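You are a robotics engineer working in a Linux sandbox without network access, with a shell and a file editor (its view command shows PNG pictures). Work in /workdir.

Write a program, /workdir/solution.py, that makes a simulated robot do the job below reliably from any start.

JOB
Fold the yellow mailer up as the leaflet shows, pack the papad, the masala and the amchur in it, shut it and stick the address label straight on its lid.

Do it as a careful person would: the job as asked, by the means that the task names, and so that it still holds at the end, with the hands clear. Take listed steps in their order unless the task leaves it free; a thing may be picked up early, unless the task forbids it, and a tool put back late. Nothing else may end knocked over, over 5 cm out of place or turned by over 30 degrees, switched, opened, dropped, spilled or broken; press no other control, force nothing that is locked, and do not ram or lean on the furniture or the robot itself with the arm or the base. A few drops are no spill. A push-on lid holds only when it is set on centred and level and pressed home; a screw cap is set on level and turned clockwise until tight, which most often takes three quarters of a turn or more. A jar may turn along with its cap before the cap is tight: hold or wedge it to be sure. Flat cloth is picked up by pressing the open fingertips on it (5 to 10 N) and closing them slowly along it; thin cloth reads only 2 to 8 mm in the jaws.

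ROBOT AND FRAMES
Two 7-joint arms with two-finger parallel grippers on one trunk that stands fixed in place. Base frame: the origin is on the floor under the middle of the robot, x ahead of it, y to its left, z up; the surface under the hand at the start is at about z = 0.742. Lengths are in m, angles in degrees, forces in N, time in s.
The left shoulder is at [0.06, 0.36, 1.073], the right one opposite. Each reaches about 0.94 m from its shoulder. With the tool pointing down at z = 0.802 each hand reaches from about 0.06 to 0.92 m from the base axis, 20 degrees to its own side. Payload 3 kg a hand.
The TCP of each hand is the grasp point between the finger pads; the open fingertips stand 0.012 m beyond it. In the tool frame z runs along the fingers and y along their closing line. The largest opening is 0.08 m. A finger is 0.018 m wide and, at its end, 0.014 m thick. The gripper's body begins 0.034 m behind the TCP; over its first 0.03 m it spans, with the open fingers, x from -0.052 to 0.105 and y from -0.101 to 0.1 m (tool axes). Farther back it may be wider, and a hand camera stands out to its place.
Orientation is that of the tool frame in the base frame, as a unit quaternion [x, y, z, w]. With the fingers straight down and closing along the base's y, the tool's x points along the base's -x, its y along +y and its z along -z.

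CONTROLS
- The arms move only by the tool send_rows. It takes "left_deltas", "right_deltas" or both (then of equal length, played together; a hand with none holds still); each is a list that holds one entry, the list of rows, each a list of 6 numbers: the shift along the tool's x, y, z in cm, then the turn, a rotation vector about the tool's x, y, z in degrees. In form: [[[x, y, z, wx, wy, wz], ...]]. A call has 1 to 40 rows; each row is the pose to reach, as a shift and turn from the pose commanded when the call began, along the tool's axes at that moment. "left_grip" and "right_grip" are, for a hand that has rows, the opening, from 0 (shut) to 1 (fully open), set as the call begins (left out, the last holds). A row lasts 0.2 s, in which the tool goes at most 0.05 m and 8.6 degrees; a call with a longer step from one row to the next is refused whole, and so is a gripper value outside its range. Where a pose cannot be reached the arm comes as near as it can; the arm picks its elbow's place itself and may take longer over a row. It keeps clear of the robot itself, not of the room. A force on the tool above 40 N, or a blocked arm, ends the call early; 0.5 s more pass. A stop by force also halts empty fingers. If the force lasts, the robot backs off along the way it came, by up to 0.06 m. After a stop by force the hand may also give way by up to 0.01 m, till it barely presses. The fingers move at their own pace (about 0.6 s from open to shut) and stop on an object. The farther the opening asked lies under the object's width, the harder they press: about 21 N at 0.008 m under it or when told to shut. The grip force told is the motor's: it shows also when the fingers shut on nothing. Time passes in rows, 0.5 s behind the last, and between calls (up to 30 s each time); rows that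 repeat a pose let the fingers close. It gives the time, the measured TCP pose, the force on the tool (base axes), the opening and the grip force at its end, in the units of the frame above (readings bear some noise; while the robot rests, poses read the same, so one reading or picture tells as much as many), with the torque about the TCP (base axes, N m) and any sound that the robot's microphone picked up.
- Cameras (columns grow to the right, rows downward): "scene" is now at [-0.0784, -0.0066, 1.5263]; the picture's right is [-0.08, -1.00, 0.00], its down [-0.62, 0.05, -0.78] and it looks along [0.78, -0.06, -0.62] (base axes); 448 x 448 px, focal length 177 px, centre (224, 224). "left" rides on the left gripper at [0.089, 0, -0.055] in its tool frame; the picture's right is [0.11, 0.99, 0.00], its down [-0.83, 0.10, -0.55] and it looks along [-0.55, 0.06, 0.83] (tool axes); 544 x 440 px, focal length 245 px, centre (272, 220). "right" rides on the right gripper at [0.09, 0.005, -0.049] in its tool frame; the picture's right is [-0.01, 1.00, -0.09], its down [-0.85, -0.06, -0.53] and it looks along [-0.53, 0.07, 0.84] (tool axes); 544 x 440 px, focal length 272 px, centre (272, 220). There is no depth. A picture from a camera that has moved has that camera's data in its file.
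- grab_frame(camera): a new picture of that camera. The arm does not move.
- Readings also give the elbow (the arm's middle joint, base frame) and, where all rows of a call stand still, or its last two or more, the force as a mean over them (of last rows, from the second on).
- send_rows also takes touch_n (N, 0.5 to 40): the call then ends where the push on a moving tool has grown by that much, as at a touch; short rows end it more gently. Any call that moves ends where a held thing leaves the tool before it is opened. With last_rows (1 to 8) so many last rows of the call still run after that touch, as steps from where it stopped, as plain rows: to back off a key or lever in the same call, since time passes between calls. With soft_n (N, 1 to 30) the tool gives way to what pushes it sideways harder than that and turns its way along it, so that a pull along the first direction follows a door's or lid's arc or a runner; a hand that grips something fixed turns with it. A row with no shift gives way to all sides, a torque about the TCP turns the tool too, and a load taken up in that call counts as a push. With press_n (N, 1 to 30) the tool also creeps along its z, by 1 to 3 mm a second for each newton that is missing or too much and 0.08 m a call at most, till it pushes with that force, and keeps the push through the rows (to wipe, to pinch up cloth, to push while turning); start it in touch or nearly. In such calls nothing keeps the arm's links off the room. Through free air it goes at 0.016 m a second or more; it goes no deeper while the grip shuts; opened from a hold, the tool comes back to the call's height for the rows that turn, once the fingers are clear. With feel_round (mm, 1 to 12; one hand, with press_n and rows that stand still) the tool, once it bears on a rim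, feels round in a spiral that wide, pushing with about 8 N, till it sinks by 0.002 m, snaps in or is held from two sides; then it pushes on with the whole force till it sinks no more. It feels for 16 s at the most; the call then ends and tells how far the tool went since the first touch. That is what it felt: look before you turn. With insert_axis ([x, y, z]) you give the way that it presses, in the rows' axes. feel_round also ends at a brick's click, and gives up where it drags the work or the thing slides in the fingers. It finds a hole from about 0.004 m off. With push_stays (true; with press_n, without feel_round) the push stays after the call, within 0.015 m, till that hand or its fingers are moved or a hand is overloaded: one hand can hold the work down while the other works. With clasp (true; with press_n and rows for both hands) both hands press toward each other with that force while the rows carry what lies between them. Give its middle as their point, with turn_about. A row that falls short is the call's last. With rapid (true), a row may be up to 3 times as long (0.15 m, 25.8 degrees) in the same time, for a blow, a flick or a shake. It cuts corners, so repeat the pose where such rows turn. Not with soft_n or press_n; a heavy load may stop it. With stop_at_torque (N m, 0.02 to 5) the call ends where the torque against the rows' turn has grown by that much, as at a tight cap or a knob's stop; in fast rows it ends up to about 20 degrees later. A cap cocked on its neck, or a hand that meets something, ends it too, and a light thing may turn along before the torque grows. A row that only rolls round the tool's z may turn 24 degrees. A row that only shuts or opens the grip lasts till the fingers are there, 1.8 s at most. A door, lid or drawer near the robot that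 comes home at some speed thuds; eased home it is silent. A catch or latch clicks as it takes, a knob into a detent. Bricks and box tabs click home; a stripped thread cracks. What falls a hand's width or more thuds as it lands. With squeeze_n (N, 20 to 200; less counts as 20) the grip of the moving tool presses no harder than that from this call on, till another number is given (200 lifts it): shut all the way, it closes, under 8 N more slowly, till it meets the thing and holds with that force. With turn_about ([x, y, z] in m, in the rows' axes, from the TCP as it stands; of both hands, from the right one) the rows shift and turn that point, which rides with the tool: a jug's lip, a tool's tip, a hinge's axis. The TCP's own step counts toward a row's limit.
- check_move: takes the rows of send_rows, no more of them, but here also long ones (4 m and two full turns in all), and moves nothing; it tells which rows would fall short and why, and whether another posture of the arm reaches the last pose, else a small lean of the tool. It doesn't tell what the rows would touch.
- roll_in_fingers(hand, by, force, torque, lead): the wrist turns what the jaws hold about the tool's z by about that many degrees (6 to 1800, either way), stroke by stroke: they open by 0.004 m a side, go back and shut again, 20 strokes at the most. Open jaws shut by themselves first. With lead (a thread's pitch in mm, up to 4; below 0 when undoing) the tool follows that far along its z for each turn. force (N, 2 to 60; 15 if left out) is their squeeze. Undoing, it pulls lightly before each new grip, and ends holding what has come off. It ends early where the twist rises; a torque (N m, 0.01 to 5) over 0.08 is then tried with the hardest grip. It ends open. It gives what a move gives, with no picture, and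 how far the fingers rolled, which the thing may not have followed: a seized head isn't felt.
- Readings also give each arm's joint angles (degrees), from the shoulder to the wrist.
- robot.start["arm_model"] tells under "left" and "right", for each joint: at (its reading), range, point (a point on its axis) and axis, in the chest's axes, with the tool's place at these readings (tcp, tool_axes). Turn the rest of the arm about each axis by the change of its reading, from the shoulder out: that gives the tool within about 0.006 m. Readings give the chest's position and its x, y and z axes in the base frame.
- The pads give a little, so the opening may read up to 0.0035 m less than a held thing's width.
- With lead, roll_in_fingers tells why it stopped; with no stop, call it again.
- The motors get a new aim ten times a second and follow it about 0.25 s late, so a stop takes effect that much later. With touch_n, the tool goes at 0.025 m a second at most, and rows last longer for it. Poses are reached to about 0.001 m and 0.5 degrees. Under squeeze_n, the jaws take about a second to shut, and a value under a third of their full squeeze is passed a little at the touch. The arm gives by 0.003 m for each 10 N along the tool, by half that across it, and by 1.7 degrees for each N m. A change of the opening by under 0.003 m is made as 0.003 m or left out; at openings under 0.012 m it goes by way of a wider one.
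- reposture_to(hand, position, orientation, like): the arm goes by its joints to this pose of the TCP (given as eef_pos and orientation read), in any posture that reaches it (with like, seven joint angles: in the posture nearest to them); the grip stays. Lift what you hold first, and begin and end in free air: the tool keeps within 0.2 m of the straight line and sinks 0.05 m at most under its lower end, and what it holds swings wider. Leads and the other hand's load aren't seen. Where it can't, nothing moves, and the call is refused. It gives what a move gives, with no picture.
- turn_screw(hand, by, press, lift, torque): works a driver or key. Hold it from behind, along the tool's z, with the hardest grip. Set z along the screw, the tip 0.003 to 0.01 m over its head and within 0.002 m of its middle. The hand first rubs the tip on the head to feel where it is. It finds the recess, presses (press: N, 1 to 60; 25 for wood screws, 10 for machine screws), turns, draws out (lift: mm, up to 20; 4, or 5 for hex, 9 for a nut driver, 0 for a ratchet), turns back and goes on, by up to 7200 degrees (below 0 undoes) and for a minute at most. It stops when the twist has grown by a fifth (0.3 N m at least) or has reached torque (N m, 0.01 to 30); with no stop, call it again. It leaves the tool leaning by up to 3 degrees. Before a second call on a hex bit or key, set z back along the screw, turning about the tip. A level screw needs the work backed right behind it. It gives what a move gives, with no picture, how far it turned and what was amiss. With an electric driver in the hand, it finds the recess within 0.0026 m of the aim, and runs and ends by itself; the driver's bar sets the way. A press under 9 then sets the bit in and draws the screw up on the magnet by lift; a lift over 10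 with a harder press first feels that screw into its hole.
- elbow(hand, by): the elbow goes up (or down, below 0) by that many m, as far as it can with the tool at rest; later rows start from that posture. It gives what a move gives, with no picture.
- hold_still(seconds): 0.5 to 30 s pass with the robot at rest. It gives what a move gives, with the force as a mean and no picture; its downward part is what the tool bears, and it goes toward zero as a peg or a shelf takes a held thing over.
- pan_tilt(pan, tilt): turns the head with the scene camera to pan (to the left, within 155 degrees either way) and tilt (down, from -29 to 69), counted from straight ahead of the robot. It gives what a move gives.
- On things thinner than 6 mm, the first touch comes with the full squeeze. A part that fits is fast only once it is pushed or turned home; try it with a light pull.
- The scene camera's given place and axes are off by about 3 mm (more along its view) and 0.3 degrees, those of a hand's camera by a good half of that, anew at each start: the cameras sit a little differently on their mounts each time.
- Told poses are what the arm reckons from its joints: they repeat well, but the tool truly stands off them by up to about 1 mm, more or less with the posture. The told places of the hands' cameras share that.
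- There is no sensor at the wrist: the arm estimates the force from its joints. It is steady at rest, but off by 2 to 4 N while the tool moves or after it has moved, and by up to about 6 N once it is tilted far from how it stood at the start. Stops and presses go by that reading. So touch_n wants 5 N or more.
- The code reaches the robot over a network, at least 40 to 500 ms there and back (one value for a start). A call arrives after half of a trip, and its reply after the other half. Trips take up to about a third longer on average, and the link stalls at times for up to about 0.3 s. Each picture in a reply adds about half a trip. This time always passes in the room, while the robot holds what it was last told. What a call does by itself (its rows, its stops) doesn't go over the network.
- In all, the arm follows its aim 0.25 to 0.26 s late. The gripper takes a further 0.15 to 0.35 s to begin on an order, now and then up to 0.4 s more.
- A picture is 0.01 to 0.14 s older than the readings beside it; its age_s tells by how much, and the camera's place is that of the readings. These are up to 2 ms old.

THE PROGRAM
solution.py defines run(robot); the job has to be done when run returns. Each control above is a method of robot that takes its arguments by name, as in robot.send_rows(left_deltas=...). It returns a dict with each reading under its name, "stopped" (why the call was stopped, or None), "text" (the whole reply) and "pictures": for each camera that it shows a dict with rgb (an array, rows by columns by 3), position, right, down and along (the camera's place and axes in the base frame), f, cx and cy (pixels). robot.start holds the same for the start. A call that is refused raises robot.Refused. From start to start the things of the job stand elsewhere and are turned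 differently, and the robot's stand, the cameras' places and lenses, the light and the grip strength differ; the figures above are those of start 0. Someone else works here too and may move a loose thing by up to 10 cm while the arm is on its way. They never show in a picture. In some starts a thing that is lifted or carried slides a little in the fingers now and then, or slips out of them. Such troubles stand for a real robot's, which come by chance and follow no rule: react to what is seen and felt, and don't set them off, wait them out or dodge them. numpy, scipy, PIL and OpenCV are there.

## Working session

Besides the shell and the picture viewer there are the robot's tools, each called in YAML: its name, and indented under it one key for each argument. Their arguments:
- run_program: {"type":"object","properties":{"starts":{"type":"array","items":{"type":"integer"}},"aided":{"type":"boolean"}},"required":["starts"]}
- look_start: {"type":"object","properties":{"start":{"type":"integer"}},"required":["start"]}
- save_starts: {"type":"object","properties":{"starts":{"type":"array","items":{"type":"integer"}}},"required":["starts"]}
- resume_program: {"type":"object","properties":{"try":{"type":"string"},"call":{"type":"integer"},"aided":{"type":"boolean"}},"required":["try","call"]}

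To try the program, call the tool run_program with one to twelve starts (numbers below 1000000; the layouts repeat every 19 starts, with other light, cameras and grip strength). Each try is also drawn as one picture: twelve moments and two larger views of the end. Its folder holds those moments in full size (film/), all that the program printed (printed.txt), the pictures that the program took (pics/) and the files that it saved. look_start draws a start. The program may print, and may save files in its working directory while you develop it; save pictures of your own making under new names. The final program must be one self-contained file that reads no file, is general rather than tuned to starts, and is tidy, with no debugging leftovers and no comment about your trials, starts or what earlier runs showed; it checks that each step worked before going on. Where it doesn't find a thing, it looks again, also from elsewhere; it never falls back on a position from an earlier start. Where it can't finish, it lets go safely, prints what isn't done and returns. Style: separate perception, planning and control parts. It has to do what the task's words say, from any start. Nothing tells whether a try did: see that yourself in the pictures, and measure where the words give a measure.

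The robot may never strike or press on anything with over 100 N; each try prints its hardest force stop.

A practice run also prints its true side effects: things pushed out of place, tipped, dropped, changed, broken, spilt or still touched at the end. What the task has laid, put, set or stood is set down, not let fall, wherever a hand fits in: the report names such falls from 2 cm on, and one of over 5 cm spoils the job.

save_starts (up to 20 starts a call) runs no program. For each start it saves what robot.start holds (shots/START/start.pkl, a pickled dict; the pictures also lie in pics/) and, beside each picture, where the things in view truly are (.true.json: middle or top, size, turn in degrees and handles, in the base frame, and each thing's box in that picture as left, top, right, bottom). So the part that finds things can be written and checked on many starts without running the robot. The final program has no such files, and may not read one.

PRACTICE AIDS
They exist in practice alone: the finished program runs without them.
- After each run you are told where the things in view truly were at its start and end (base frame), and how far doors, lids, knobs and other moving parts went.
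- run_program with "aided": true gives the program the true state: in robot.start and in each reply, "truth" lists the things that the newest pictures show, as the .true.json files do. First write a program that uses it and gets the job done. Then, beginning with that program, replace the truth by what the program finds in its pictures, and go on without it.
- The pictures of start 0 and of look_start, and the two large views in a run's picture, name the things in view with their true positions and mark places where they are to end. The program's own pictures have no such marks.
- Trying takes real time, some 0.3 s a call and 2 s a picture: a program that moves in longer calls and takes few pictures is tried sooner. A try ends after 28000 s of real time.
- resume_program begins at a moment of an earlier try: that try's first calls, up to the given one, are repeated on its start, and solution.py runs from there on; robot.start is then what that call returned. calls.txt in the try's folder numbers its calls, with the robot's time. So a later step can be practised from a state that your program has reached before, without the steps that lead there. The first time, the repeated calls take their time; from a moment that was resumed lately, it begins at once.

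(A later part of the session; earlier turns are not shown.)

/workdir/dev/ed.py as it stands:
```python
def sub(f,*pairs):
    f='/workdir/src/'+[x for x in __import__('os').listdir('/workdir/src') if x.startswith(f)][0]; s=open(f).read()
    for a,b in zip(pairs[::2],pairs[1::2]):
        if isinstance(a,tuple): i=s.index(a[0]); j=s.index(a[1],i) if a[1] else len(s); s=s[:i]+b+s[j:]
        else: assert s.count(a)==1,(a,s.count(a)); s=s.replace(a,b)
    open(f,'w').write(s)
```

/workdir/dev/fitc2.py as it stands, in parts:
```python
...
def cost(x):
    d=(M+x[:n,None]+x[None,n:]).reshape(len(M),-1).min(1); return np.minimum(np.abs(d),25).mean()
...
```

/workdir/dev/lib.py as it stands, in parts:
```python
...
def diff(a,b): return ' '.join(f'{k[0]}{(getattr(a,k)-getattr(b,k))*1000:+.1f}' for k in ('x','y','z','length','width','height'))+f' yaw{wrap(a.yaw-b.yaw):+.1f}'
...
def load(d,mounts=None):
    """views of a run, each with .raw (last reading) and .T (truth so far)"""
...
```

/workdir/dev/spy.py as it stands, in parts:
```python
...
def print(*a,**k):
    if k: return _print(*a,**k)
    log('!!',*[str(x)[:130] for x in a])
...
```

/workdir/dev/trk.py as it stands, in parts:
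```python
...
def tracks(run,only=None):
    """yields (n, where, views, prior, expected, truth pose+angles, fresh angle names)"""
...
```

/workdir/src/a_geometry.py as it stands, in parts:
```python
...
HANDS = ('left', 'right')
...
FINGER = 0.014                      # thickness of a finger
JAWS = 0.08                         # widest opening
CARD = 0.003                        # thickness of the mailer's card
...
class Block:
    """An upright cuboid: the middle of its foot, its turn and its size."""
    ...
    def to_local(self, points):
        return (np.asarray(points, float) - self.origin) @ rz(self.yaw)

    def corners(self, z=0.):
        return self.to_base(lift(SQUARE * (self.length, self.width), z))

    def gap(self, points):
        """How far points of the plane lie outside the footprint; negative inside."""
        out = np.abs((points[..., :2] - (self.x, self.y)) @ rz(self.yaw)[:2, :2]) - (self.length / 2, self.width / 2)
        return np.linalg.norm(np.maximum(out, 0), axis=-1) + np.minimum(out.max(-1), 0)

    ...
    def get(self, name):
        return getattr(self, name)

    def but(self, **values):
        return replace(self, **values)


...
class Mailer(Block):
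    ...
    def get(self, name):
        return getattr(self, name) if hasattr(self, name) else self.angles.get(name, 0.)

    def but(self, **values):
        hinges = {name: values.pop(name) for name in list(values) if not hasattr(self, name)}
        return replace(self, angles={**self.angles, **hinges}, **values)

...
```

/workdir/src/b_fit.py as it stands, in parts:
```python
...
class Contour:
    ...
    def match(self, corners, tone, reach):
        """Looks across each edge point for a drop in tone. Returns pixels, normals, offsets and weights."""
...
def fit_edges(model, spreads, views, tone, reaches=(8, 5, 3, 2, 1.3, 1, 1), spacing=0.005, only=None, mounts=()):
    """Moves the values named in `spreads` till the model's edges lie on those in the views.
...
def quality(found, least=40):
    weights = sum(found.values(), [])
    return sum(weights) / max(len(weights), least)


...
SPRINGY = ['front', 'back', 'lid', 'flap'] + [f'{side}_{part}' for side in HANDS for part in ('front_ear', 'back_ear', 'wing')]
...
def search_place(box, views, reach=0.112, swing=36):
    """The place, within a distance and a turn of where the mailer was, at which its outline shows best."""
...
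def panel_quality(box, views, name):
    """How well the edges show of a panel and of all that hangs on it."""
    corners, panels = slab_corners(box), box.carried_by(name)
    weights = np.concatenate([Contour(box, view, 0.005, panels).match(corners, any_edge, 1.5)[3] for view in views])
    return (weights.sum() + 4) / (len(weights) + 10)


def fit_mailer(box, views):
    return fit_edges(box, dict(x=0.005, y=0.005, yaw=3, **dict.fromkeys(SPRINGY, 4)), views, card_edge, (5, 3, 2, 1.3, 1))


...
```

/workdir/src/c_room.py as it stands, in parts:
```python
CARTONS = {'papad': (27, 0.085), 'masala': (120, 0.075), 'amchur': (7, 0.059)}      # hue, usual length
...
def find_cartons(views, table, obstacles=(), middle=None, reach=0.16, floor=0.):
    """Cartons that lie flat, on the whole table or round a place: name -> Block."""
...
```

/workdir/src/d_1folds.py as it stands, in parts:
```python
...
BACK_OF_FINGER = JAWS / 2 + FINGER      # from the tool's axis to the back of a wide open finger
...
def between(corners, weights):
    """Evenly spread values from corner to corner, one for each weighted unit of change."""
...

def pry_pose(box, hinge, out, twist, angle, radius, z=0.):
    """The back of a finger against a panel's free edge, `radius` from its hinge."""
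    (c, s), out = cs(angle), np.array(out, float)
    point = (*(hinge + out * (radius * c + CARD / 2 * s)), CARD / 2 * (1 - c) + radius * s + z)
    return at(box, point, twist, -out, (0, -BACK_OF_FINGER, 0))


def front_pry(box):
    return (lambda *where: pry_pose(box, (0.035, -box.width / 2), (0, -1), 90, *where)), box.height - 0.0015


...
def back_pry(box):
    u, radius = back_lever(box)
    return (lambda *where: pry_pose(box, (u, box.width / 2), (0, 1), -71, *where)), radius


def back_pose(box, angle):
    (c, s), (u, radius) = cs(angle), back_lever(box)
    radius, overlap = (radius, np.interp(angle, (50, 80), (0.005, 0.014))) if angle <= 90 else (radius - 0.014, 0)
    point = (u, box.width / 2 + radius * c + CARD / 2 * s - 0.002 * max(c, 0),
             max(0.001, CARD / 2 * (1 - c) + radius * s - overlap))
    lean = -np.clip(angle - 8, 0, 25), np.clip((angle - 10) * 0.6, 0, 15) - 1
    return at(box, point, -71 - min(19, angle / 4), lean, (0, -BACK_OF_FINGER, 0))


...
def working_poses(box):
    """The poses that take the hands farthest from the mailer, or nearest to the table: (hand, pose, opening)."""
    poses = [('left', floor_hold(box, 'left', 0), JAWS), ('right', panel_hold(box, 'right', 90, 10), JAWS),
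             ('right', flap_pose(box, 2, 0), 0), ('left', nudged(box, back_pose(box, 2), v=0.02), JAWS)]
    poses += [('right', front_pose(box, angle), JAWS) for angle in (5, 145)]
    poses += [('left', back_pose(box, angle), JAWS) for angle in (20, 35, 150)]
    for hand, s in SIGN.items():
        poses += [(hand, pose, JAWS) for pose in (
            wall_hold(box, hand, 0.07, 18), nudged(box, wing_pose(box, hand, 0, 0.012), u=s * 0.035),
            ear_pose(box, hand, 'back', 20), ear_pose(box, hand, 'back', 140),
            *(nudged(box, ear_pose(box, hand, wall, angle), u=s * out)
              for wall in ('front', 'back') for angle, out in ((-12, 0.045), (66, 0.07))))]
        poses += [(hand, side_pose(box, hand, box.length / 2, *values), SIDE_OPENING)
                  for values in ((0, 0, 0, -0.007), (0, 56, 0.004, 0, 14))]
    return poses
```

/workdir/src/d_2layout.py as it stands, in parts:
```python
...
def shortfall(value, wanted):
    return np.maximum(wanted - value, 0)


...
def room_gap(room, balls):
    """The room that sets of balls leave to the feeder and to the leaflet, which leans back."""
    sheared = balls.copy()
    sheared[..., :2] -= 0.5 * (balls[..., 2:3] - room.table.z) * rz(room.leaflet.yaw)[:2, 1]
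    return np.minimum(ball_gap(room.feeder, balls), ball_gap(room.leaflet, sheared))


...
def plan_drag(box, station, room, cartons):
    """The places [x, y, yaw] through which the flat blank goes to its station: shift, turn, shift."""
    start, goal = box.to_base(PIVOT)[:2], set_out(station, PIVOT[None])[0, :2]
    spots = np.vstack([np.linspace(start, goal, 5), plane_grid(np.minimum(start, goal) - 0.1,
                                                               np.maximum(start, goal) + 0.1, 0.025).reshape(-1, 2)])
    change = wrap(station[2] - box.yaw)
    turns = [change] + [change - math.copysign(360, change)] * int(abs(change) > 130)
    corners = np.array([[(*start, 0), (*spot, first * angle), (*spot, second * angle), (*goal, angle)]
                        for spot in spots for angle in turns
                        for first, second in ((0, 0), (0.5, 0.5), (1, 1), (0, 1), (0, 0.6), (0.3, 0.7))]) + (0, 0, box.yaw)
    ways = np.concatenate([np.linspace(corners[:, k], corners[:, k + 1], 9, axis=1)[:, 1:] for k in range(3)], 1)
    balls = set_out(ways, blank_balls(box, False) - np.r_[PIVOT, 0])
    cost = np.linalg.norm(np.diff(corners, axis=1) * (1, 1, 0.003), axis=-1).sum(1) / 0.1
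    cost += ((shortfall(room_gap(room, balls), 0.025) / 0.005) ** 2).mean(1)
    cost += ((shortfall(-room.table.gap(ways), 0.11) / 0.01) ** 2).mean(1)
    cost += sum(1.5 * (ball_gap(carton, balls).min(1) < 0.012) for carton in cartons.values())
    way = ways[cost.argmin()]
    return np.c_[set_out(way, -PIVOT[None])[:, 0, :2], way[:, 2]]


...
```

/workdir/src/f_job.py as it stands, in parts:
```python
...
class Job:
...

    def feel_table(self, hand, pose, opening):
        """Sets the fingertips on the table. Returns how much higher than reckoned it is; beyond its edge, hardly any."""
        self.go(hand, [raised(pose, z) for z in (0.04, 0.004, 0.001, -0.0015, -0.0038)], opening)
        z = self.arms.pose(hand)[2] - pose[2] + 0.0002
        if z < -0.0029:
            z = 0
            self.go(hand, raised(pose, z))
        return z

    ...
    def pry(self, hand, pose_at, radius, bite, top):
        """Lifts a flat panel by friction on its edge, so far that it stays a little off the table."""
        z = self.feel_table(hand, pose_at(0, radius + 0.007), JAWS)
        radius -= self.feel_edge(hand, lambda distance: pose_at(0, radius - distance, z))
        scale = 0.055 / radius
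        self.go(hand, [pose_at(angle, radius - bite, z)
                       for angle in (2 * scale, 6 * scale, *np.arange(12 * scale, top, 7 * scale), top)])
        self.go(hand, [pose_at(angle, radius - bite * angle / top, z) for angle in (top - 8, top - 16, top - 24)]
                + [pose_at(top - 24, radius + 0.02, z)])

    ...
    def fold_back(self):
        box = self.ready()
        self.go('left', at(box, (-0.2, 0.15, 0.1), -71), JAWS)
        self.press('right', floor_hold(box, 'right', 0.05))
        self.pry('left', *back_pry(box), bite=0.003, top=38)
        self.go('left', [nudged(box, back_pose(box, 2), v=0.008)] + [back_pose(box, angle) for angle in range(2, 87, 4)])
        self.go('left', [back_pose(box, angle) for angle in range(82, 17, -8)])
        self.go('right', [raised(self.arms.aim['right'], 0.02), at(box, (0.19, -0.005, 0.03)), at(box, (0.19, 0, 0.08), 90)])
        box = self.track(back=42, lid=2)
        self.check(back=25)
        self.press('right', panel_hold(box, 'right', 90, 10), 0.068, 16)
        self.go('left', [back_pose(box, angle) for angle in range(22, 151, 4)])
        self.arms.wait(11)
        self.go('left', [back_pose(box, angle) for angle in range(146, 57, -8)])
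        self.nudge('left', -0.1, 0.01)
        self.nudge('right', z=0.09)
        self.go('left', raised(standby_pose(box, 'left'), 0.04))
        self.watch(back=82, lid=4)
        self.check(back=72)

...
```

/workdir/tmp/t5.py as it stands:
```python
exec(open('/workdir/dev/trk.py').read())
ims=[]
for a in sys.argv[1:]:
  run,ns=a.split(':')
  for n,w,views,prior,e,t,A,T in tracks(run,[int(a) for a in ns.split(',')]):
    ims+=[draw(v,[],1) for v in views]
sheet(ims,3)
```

View /workdir/tmp/a.png

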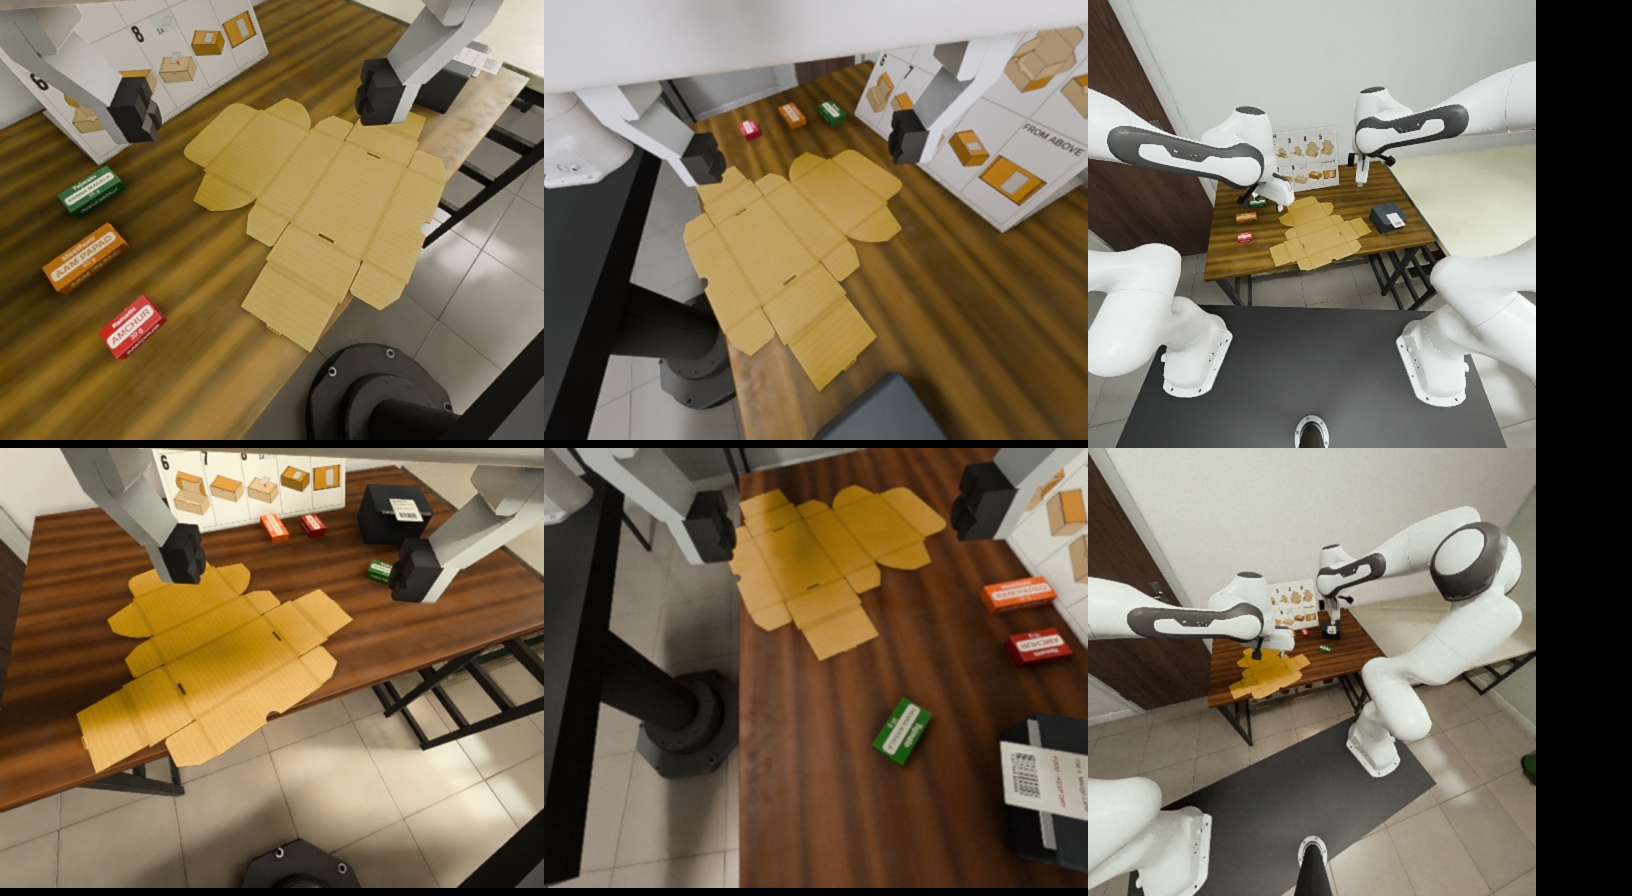

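```bash
cd /workdir && python3 - <<'P'
exec(open('dev/ed.py').read())
sub('b_',('def fit_mailer',None),
'''def fit_mailer(box, views, loose=()):
    """Fits the mailer's place and hinges. Those named in `loose` are searched for if they are not where they should be."""
    spreads = dict(x=0.005, y=0.005, yaw=3, **dict.fromkeys(SPRINGY, 4))
    box, found = fit_edges(box, spreads, views, card_edge, (5, 3, 2, 1.3, 1))
    for name in loose:
        if panel_quality(box, views, name) < 0.58:
            turned = [box.but(**{name: angle}) for angle in range(0, 111, 5)]
            box, found = fit_mailer(max(turned, key=lambda model: panel_quality(model, views, name)), views)
    return box, found


def follow_mailer(box, views, loose):
    """Finds the mailer again, even if it has been moved. Returns it and the quality of the match."""
    fits = [fit_mailer(guess, views, loose) for guess in (box, search_place(box, views))]
    return max(((model, quality(found, 150)) for model, found in fits), key=lambda fit: fit[1])
''')
sub('d_1',
'def pry_pose(box, hinge, out, twist, angle, radius, z=0.):','def pry_pose(box, hinge, out, twist, opening, angle, radius, z=0.):',
'''twist, -out, (0, -BACK_OF_FINGER, 0))''','''twist, -out, (0, -opening / 2 - FINGER, 0))''',
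'(0, -1), 90, *where)','(0, -1), 90, JAWS, *where)',
'(0, 1), -71, *where)','(0, 1), -71, 0, *where)',
'''min(19, angle / 4), lean, (0, -BACK_OF_FINGER, 0))''','''min(19, angle / 4), lean, (0, -FINGER, 0))''',
'''v=0.02), JAWS)]''','''v=0.02), 0)]''',
'''back_pose(box, angle), JAWS) for''','''back_pose(box, angle), 0) for''')
sub('d_2','''    cost += ((shortfall(room_gap(room, balls), 0.025) / 0.005) ** 2).mean(1)
    cost += ((shortfall(-room.table.gap(ways), 0.11) / 0.01) ** 2).mean(1)
''','''    for gap, wanted, scale in ((room_gap(room, balls), 0.025, 0.005), (-room.table.gap(ways), 0.11, 0.01)):
        cost += ((shortfall(gap, min(wanted, gap[0, -1])) / scale) ** 2).mean(1)
''',
'''    way = ways[cost.argmin()]
''','''    way = np.array(between(corners[cost.argmin()], (90, 90, 0.2)))
    way = way[np.r_[True, np.abs(np.diff(way, axis=0)).sum(1) > 1e-6]]
''')
sub('f_',
'''pose_at(0, radius + 0.007), JAWS)''','''pose_at(0, radius + 0.007))''',
'def feel_table(self, hand, pose, opening):','def feel_table(self, hand, pose, opening=None):',
'''0.1), -71), JAWS)''','''0.1), -71), 0)''')
P
cat dev/dry2.py dev/scan.py
```

```text
"""dry run of the new code: dry2.py starts..."""
exec(open('/workdir/dev/lib.py').read())
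for f in sorted(glob.glob('/workdir/src/[ef]_*.py')): exec(compile(open(f).read(),f,'exec'))
import kin
def slab_gap(slabs,P):
    out={}
    for k,(o,half) in slabs.items():
        n=unit(half); e=np.roll(o,-1,0)-o; w=unit(np.cross(e,n)); side=((P[:,None]-o)*w).sum(-1).max(1)
        out[k]=np.hypot(np.maximum(side,0),np.maximum(np.abs((P-o[0])@n)-0.0015,0)).min()
    return out
class Fake:
    class Refused(Exception): pass
    def __init__(s,n):
        s.start=start(n); s.j={h:np.array(s.start[h+'_joint angles']) for h in HANDS}
        s.p={h:(np.array(s.start[h+'_eef_pos']),Rotation.from_quat(s.start[h+'_orientation']).as_matrix()) for h in HANDS}
        s.w={h:0.08 for h in HANDS}; s.n=s.t=0; s.bad={}
    def reply(s):
        r={'stopped':None,'time':s.t,'heard':1,'chest position':s.start['chest position']}
        for h in HANDS: r.update({h+'_eef_pos':s.p[h][0],h+'_orientation':Rotation.from_matrix(s.p[h][1]).as_quat(),h+'_force':[0,0,25],h+'_gripper_width':s.w[h],h+'_joint angles':s.j[h]})
        return r
    def hold_still(s,seconds): s.t+=seconds; return s.reply()
    def pan_tilt(s,**k): return s.reply()
    def grab_frame(s,camera): return s.start
    def reposture_to(s,hand,position,orientation,like):
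        s.p[hand]=np.array(position),Rotation.from_quat(orientation).as_matrix(); s.j[hand]=np.array(like); return s.reply()
    def note(s,k,v):
        f=sys._getframe(2); w=[]
        while f.f_code.co_name!='attempt' and f.f_back: w.append(f); f=f.f_back
        f=w[-1]; d=s.bad.setdefault(f'{f.f_code.co_name}+{f.f_lineno-f.f_code.co_firstlineno}',{}); d[k]=min(d.get(k,999),round(v))
    def send_rows(s,**a):
        s.n+=1; hs=[h for h in HANDS if h+'_deltas' in a]; p0=dict(s.p); N=len(a[hs[0]+'_deltas'][0]); s.t+=N*0.2+0.8; job=s.job
        for h in hs: s.w[h]=0.04 if a.get('squeeze_n')==20 else a.get(h+'_grip',s.w[h]/0.08)*0.08
        slabs={k:v for k,v in job.box.slabs().items() if v[0][:,2].max()>job.box.z+0.02}
        for i in range(N):
            for h in hs:
                row=np.array(a[h+'_deltas'][0][i]); p,R=p0[h]; s.p[h]=(p+R@row[:3]/100,R@Rotation.from_rotvec(np.radians(row[3:])).as_matrix())
                j,e=kin.ik(h,s.j[h],*s.p[h],it=30)
                if e>0.002: s.note(h[0]+' REACH',-e*1000)
                else: s.j[h]=j
                rg=np.array(kin.AM[h]['range']); m=np.minimum(s.j[h]-rg[:,0],rg[:,1]-s.j[h])
                if m.min()<3: s.note(f'{h[0]} j{m.argmin()+1}',m.min())
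            if i%2==0 or i==N-1:
                parts={h:kin.parts(h,s.j[h],s.w[h]) for h in HANDS}
                if np.linalg.norm(s.p['left'][0]-s.p['right'][0])<0.4:
                    d=kin.pairs(parts['left'],parts['right']); k=min(d,key=d.get)
                    if d[k]<0.012: s.note('-'.join(k),d[k]*1000)
                for h in hs:
                    B=hand_balls(pose_of(*s.p[h],0),s.w[h]); g=room_gap(job.room,B)
                    if g<0.005: s.note(h[0]+' room',g*1000)
                    for name,(P,r) in (parts[h].items() if os.environ.get('CARD') else ()):
                        if name=='fing' and (a[h+'_deltas'][0][i]==a[h+'_deltas'][0][i-1] or np.linalg.norm(np.subtract(a[h+'_deltas'][0][i],a[h+'_deltas'][0][max(i-1,0)])[:3])<2.0) or name[:2] in('l5','l6'): continue
                        for k,g in slab_gap(slabs,P).items():
                            if g-r<(0.008 if name=='fing' else 0.002): s.note(f'{h[0]} {name}/{k}',(g-r)*1000)
        f=sys._getframe(1); w=[]
        while f.f_code.co_name!='attempt' and f.f_back: w.append(f); f=f.f_back
        if os.environ.get('J') and os.environ['J'] in w[-1].f_code.co_name: print(*[f'{f.f_code.co_name}+{f.f_lineno-f.f_code.co_firstlineno}' for f in w[-2:]],*[h[0]+str(s.j[h].round().astype(int).tolist()) for h in hs])
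        return s.reply()
class Dry(Job):
    def attempt(s,step,*a): step(*a)
    def survey(s):
        n=s.n; s.box=Mailer(**pickle.load(open('/workdir/tmp/cal.pkl','rb'))[n][0]); tb,lf,fd,s.label=[Block(**b) for b in pickle.load(open('/workdir/tmp/room.pkl','rb'))[n]]; s.room=Room(tb,lf,fd)
        s.cartons={k:tblock(truth(n)[k]) for k in CARTONS}; c=s.box.origin
        s.arms.move({h:np.array([min(c[0],0.6),c[1]-SIGN[h]*0.35,c[2]+0.26,0,15,0]) for h in HANDS})
    def track(s,**e): s.box=s.box.but(**e); s.views=[]; return s.box
    def find_carton(s,name,hand): s.go(hand,carton_watch_pose(s.cartons[name].origin,hand,0,0.14),JAWS); return s.cartons[name]
    def feel_edge(s,hand,f): s.go(hand,f(0)); return 0
exec(open('/workdir/dev/dry_stubs.py').read())
_pl=plan_layout
def plan_layout(box,room,cartons):
    f=f'/workdir/tmp/plan{n}.pkl'
    if not os.path.exists(f): c,s,m=_pl(box,room,cartons); pickle.dump((c,s,[(a,b,vars(p)) for a,b,p in m]),open(f,'wb'))
    c,s,m=pickle.load(open(f,'rb')); return c,s,[(a,b,Block(**p)) for a,b,p in m]
exec(os.environ.get('SET',''))
for n in map(int,sys.argv[1:]):
    r=Fake(n); job=r.job=Dry(r); job.n=n
    try:
        for step,*a in job.steps(): job.attempt(step,*a)
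    except Failed as e: print('FAILED',e)
    M={}
    for k,d in r.bad.items():
        for a,b in d.items(): e=M.setdefault(k.split('+')[0].replace('fold_',''),{}); a='arm' if '-' in a and not os.environ.get('V') else a; e[a]=min(e.get(a,(999,)),(b,k.split('+')[1]))
    print(n,np.round(job.station,2).tolist(),' | '.join(k+': '+', '.join(f'{a} {b}@{c}' for a,(b,c) in d.items()) for k,d in M.items()))
"""scan.py step starts... : trouble per elbow choice"""
src=open('/workdir/dev/dry2.py').read(); exec(src[:src.index('for n in map(int')])
import copy
steps=list(map(int,sys.argv[1].split(','))); opts=eval(sys.argv[2]); R={}
for n in map(int,sys.argv[3:]):
    r=Fake(n); job=r.job=Dry(r); job.n=n; job.attempt(job.survey); _,job.station,mv=plan_layout(job.box,job.room,job.cartons)
    for k,h,p in mv: job.cartons[k]=p
    job.box=job.box.but(x=job.station[0],y=job.station[1],yaw=job.station[2],front=85,back=82); job.attempt(job.watch); keep=copy.deepcopy((r.j,r.p,job.arms.aim))
    for i in steps:
        step,*a=job.steps()[i]
        for o in opts:
            r.j,r.p,job.arms.aim=copy.deepcopy(keep); r.bad={}; job.arms.reply=r.reply(); job.ready=lambda **k: Job.ready(job,*o); job.attempt(step,*a)
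            e={}
            for d in r.bad.values():
                for k,v in d.items():
                    if 'room' not in k: k='arm' if '-' in k else k.replace(' ','').replace('REACH','R'); e[k]=min(v,e.get(k,99))
            R.setdefault((i,step.__name__,*a,o),[]).append(f'{n}:'+','.join(k+(str(v) if 'j' not in k else '') for k,v in e.items()) if e else '')
for k,v in R.items(): print(*k,*[x for x in v if x])
```

```bash
cd /workdir && rm -f tmp/a.png && python3 tmp/t5.py 070_20:524 068_16:489 070_11:571; grep -c . runs/070_start11/log.txt; python3 - <<'P'
import json
for l in open('/workdir/runs/070_start11/raw.jsonl'):
    r=json.loads(l)
    if r['n']>=560 and r['n']<575: print(r['n'],r['where'][:1],r.get('right_eef_pos'),r.get('right_gripper_width'),[(t['centre'],t['size']) for t in r.get('truth',[]) if t['name']=='address label'])
P
```

```text
93
560 ['stick_label+12'] [0.6278, -0.625, 0.9929] 0.0797 [([0.629, -0.625, 0.814], [0.05, 0.075, 0.0])]
561 ['reposture+1'] [0.5458, -0.6083, 0.9452] 0.0797 [([0.629, -0.625, 0.814], [0.05, 0.075, 0.0])]
562 ['stick_label+14'] [0.5953, -0.6177, 0.8244] 0.0278 [([0.629, -0.625, 0.814], [0.05, 0.075, 0.0])]
563 ['stick_label+15'] [0.5985, -0.6184, 0.8329] 0.0005 [([0.633, -0.625, 0.823], [0.05, 0.075, 0.0])]
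564 ['stick_label+16'] [0.5948, -0.6173, 0.9747] 0.0005 [([0.62, -0.623, 0.945], [0.05, 0.075, 0.0])]
566 ['withdraw+4'] [0.5943, -0.6184, 1.0451] 0.0005 [([0.62, -0.624, 1.015], [0.05, 0.075, 0.0])]
567 ['withdraw+4'] [0.5948, -0.6175, 1.1647] 0.0005 [([0.62, -0.623, 1.135], [0.05, 0.075, 0.0])]
568 ['watch+2'] [0.6213, -0.2498, 1.0205] 0.0797 [([0.583, -0.242, 0.983], [0.05, 0.075, 0.0])]
569 ['track+2'] None None [([0.583, -0.244, 0.982], [0.05, 0.075, 0.0])]
570 ['track+2'] None None [([0.583, -0.246, 0.982], [0.05, 0.075, 0.0])]
571 ['track+2'] None None [([0.583, -0.247, 0.982], [0.05, 0.075, 0.0])]
572 ['reposture+1'] [0.6208, -0.2499, 1.0202] 0.0797 [([0.581, -0.248, 0.982], [0.05, 0.075, 0.0])]
573 ['ready+5'] [0.6438, -0.2976, 0.8702] 0.0797 [([0.605, -0.289, 0.83], [0.05, 0.075, 0.0])]
574 ['track+2'] None None [([0.605, -0.289, 0.83], [0.05, 0.075, 0.0])]
```

View /workdir/tmp/a.png

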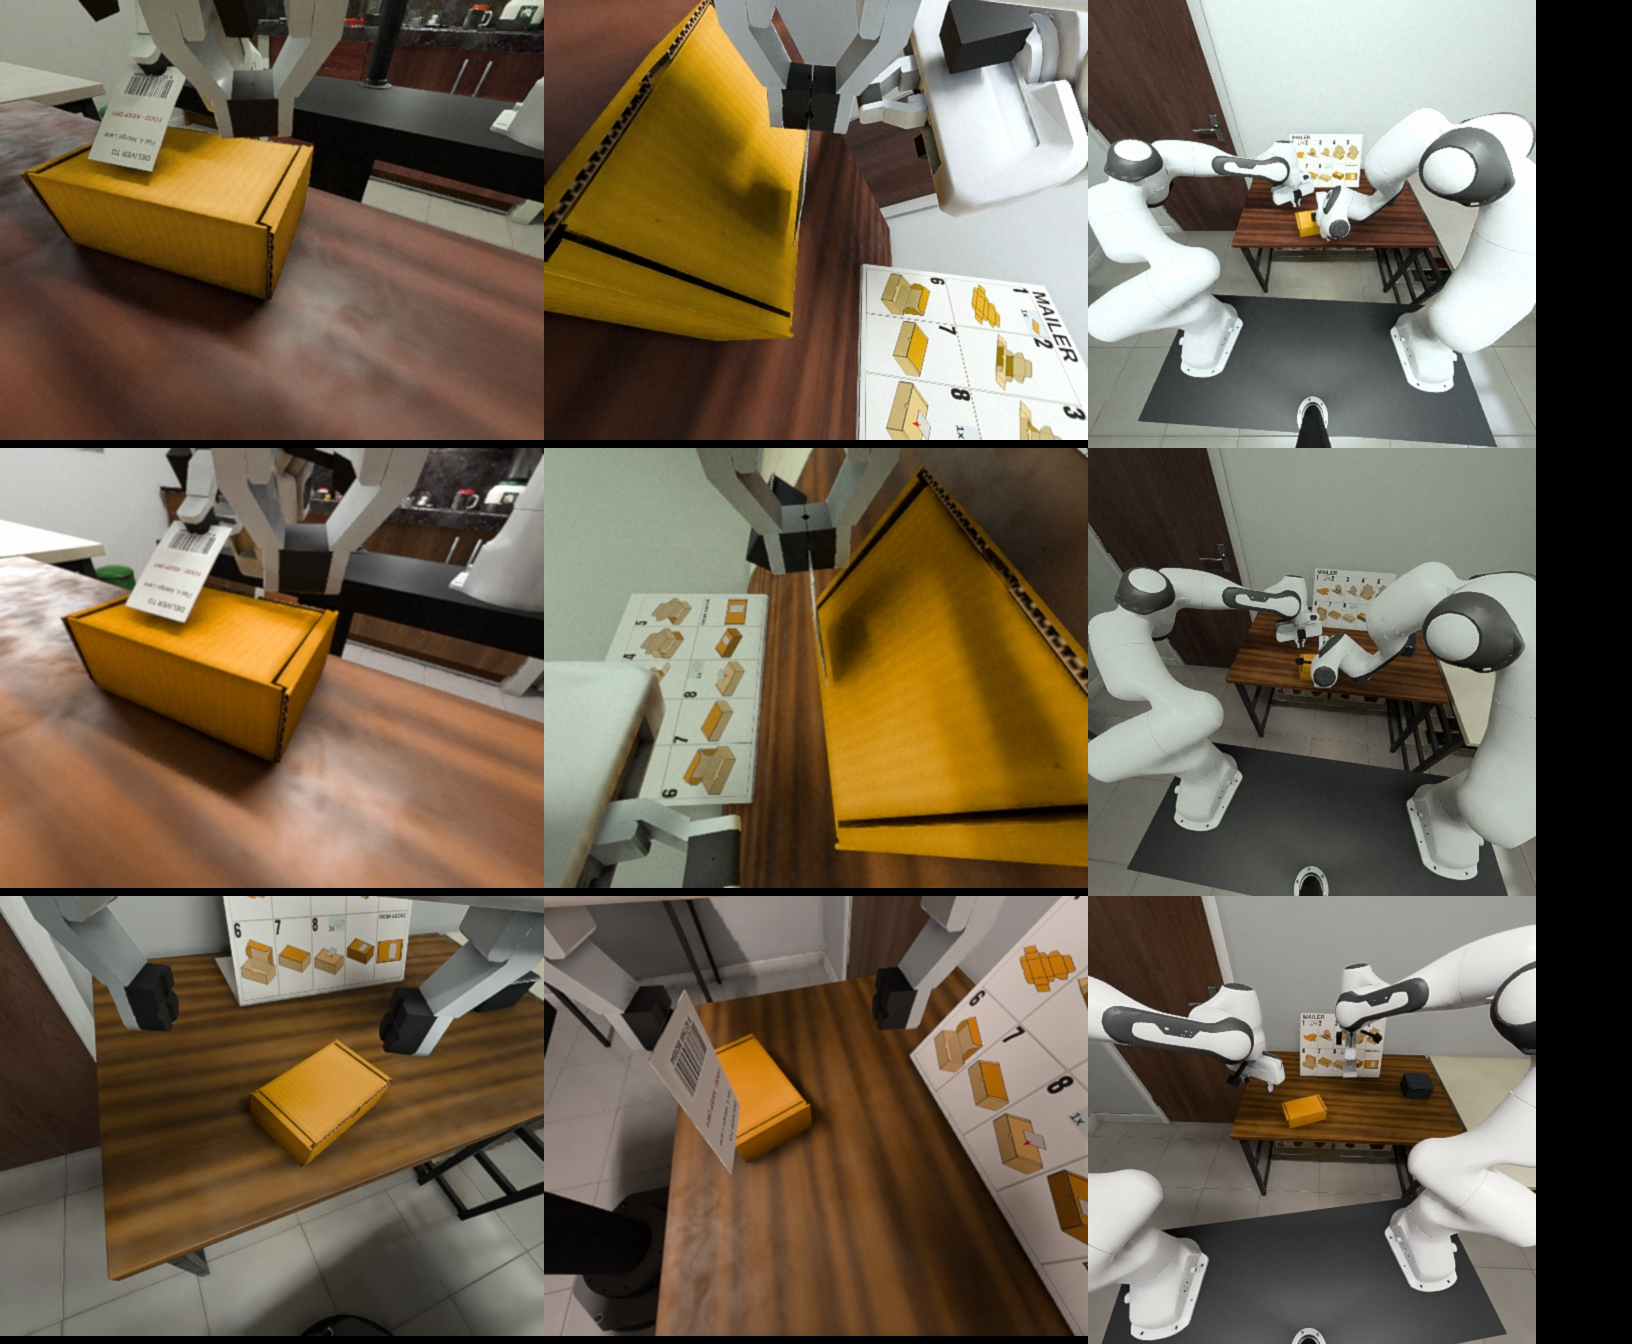

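```bash
cd /workdir && cat > dev/inhand.py <<'P'
import json,numpy as np,glob,sys
exec(open('/workdir/src/a_geometry.py').read())
for d in sorted(sum([glob.glob(f'/workdir/runs/{p}') for p in sys.argv[1:]],[])):
    out=[];last=None
    try: L=open(d+'/raw.jsonl')
    except OSError: continue
    for l in L:
        r=json.loads(l)
        if 'left_eef_pos' not in r: continue
        for t in r.get('truth',[]):
            if any(w in t['name'] for w in ('papad','masala','amchur','address')):
                for h in HANDS:
                    R=Rotation.from_quat(r[h+'_orientation']).as_matrix(); e=(np.array(t['centre'])-r[h+'_eef_pos'])@R*1000
                    if np.linalg.norm(e)<(50 if 'add' in t['name'] else 25) and r[h+'_finger_force']>10:
                        if last is None or last[0]!=t['name'] or np.abs(last[1]-e)[[0,2]].max()>1.8: out.append(f"{t['name'][:2]}@{r['n']}:{e[0]:.0f},{e[2]:.0f}"+(f"t{t['tilt']}" if t.get('tilt') and 'add' not in t['name'] else '')); last=t['name'],e
    if out: print(d[14:],*out)
P
python3 dev/inhand.py '055*' '06*' '07*'
```

```text
Traceback (most recent call last):
  File "/workdir/dev/inhand.py", line 15, in <module>
    if last is None or last[0]!=t['name'] or np.abs(last[1]-e)[[0,2]].max()>1.8: out.append(f"{t['name'][:2]}@{r['n']}:{e[0]:.0f},{e[2]:.0f}"+(f"t{t['tilt']}" if t.get('tilt') and 'add' not in t['name'] else '')); last=t['name'],e
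                                                                                                               ~^^^^^
KeyError: 'n'
```

```bash
cd /workdir && sed -i "s/{r\['n'\]}/{r.get('n')}/" dev/inhand.py && python3 dev/inhand.py '05[3-9]*' '06*' '07*'
```

```text
055_start3 pa@None:-8,12 ma@None:-7,13 am@None:-7,14
058_start3 ad@None:1,25 ad@None:1,36 ad@None:0,38
059_start3 ad@None:0,34 ad@None:0,38 ad@None:-0,40 ad@None:-1,36
060_start3 ad@None:0,34 ad@None:0,38 ad@None:1,40 ad@None:0,37 ad@None:-18,16 ad@None:-0,37 ad@None:-20,13 ad@None:-0,37 ad@None:-19,14 ad@None:-20,16 ad@None:-19,22
064_start0 pa@36:-9,14t1 pa@37:-11,10t19 am@49:-6,13 ma@62:-8,14
064_start1 pa@36:-11,16 ma@50:-8,15 pa@272:-10,16 ma@295:-7,14 am@319:-9,13
067_start0 pa@36:-9,15 pa@37:-11,11t20 am@49:-6,12 ma@62:-8,15
067_start1 pa@36:-11,16 ma@50:-9,14
067_start12 pa@36:-10,15
067_start3 pa@289:-9,15 ma@320:-8,14 am@353:-9,15 ad@476:0,35 ad@477:0,39 ad@478:1,41 ad@484:1,38 ad@485:-16,17 ad@485:1,38 ad@486:-18,13 ad@486:1,38 ad@487:-20,13 ad@488:-18,23
068_start0 pa@36:-10,16 pa@37:-12,12t20 am@49:-6,13 ma@62:-9,14
068_start1 pa@36:-11,15 ma@50:-9,14
068_start12 pa@36:-11,15 ma@316:-7,13 am@349:-6,13 ad@470:0,34 ad@471:-0,38 ad@478:-1,36 ad@479:-18,17 ad@479:-1,36 ad@480:-19,14 ad@480:-1,36 ad@481:-19,13 ad@482:-18,23
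068_start16 am@35:-8,14 pa@298:-10,16 ma@329:-8,15 am@361:-8,14 ad@482:0,35 ad@483:1,39 ad@490:0,36 ad@491:-19,17 ad@491:0,36 ad@492:-20,14 ad@492:0,36 ad@493:-21,14 ad@494:-20,23
070_start11 ma@36:-8,12 am@49:-9,14 pa@75:-9,14 pa@362:-11,14 ma@389:-7,12 am@421:-10,14 ad@563:-0,31 ad@564:1,39
070_start13 am@35:-7,13 ma@48:-6,13 pa@61:-9,14
070_start14 pa@288:-11,16 ma@321:-8,13 am@354:-9,14 ad@481:-1,35 ad@482:-0,39
070_start19 am@36:-7,13 pa@49:-10,15 ma@62:-7,14 pa@433:-10,15 ma@465:-7,14 am@497:-9,13 ad@639:0,35 ad@640:0,38
070_start20 pa@36:-11,15 ma@49:-8,14 pa@328:-10,14 ma@359:-9,13 am@391:-9,13 ad@517:0,36 ad@518:-0,40 ad@525:-0,37 ad@526:-18,18 ad@526:0,37 ad@527:-19,13 ad@527:1,38 ad@528:-19,14 ad@529:-18,23
070_start4 ma@36:-7,14 am@49:-8,14 pa@62:-10,16
```

```bash
cd /workdir && cat > tmp/t6.py <<'P'
exec(open('/workdir/dev/trk.py').read())
for run in sys.argv[1].split(','):
  table=Block(*[pickle.load(open(f"/workdir/runs/{run.replace('_','_start')}/state2.pkl",'rb'))['room'][0][k] for k in ('x','y','z','yaw','length','width','height')]); k=0
  for n,w,views,prior,e,t,A,T in tracks(run):
    if w=='pack': k+=1
    if w=='pack' and k%2==0 or w=='watch/pack':
      name=list(CARTONS)[k//2-1]; o=[]
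      for v in views[:2]:
        if w=='pack' and abs(t.to_local(v.eye)[0])>0.12: continue
        f=find_cartons([v],table,(),t.origin,0.11,CARD)
        if name in f and name in T: d=(t.to_local(f[name].origin)-t.to_local(T[name]['centre']))*1000; o.append(f'{d[0]:.0f},{d[1]:.0f}')
        else: o.append('-' if name not in f else '?')
      print(run if k==2 and w=='pack' else '',name[:2] if w=='pack' else '|',*o,end='')
  print()
P
export OMP_NUM_THREADS=1; python3 tmp/t6.py 070_20,070_11,068_16,070_14 > tmp/o1 2>&1 & python3 tmp/t6.py 067_3,068_12,070_19 > tmp/o2 2>&1; wait; cat tmp/o1 tmp/o2
```

```text
070_20 pa 0,-1 | -3,-1 1,-1 ma -0,1 | -2,-0 -1,0 am -2,-0 | 1,-1 -1,-0
070_11 pa -0,0 | -1,-3 0,-3 ma 0,3 | -1,-1 -3,-1 am 0,-1 | -1,-1 -0,-1
068_16 pa 0,-1 | -1,-1 2,-2 ma -0,1 | -3,-1 6,-1 am -4,4 | -2,1 -
070_14 pa - | -3,-1 3,-0 ma -0,3 | -2,0 0,0 am -0,-1 | -0,-1 1,-1
067_3 pa 0,2 | -1,-1 1,-0 ma 0,-2 | -4,-0 3,3 am 1,-2 | -0,-1 0,0
068_12 pa - | -2,-0 1,-0 ma -0,2 | -4,-0 -1,-0 am 0,1 | 1,-0 -1,-1
070_19 pa -58,-50 | -1,-1 2,-1 ma - | 0,5 - am -0,1 | 1,1 -1,0
```

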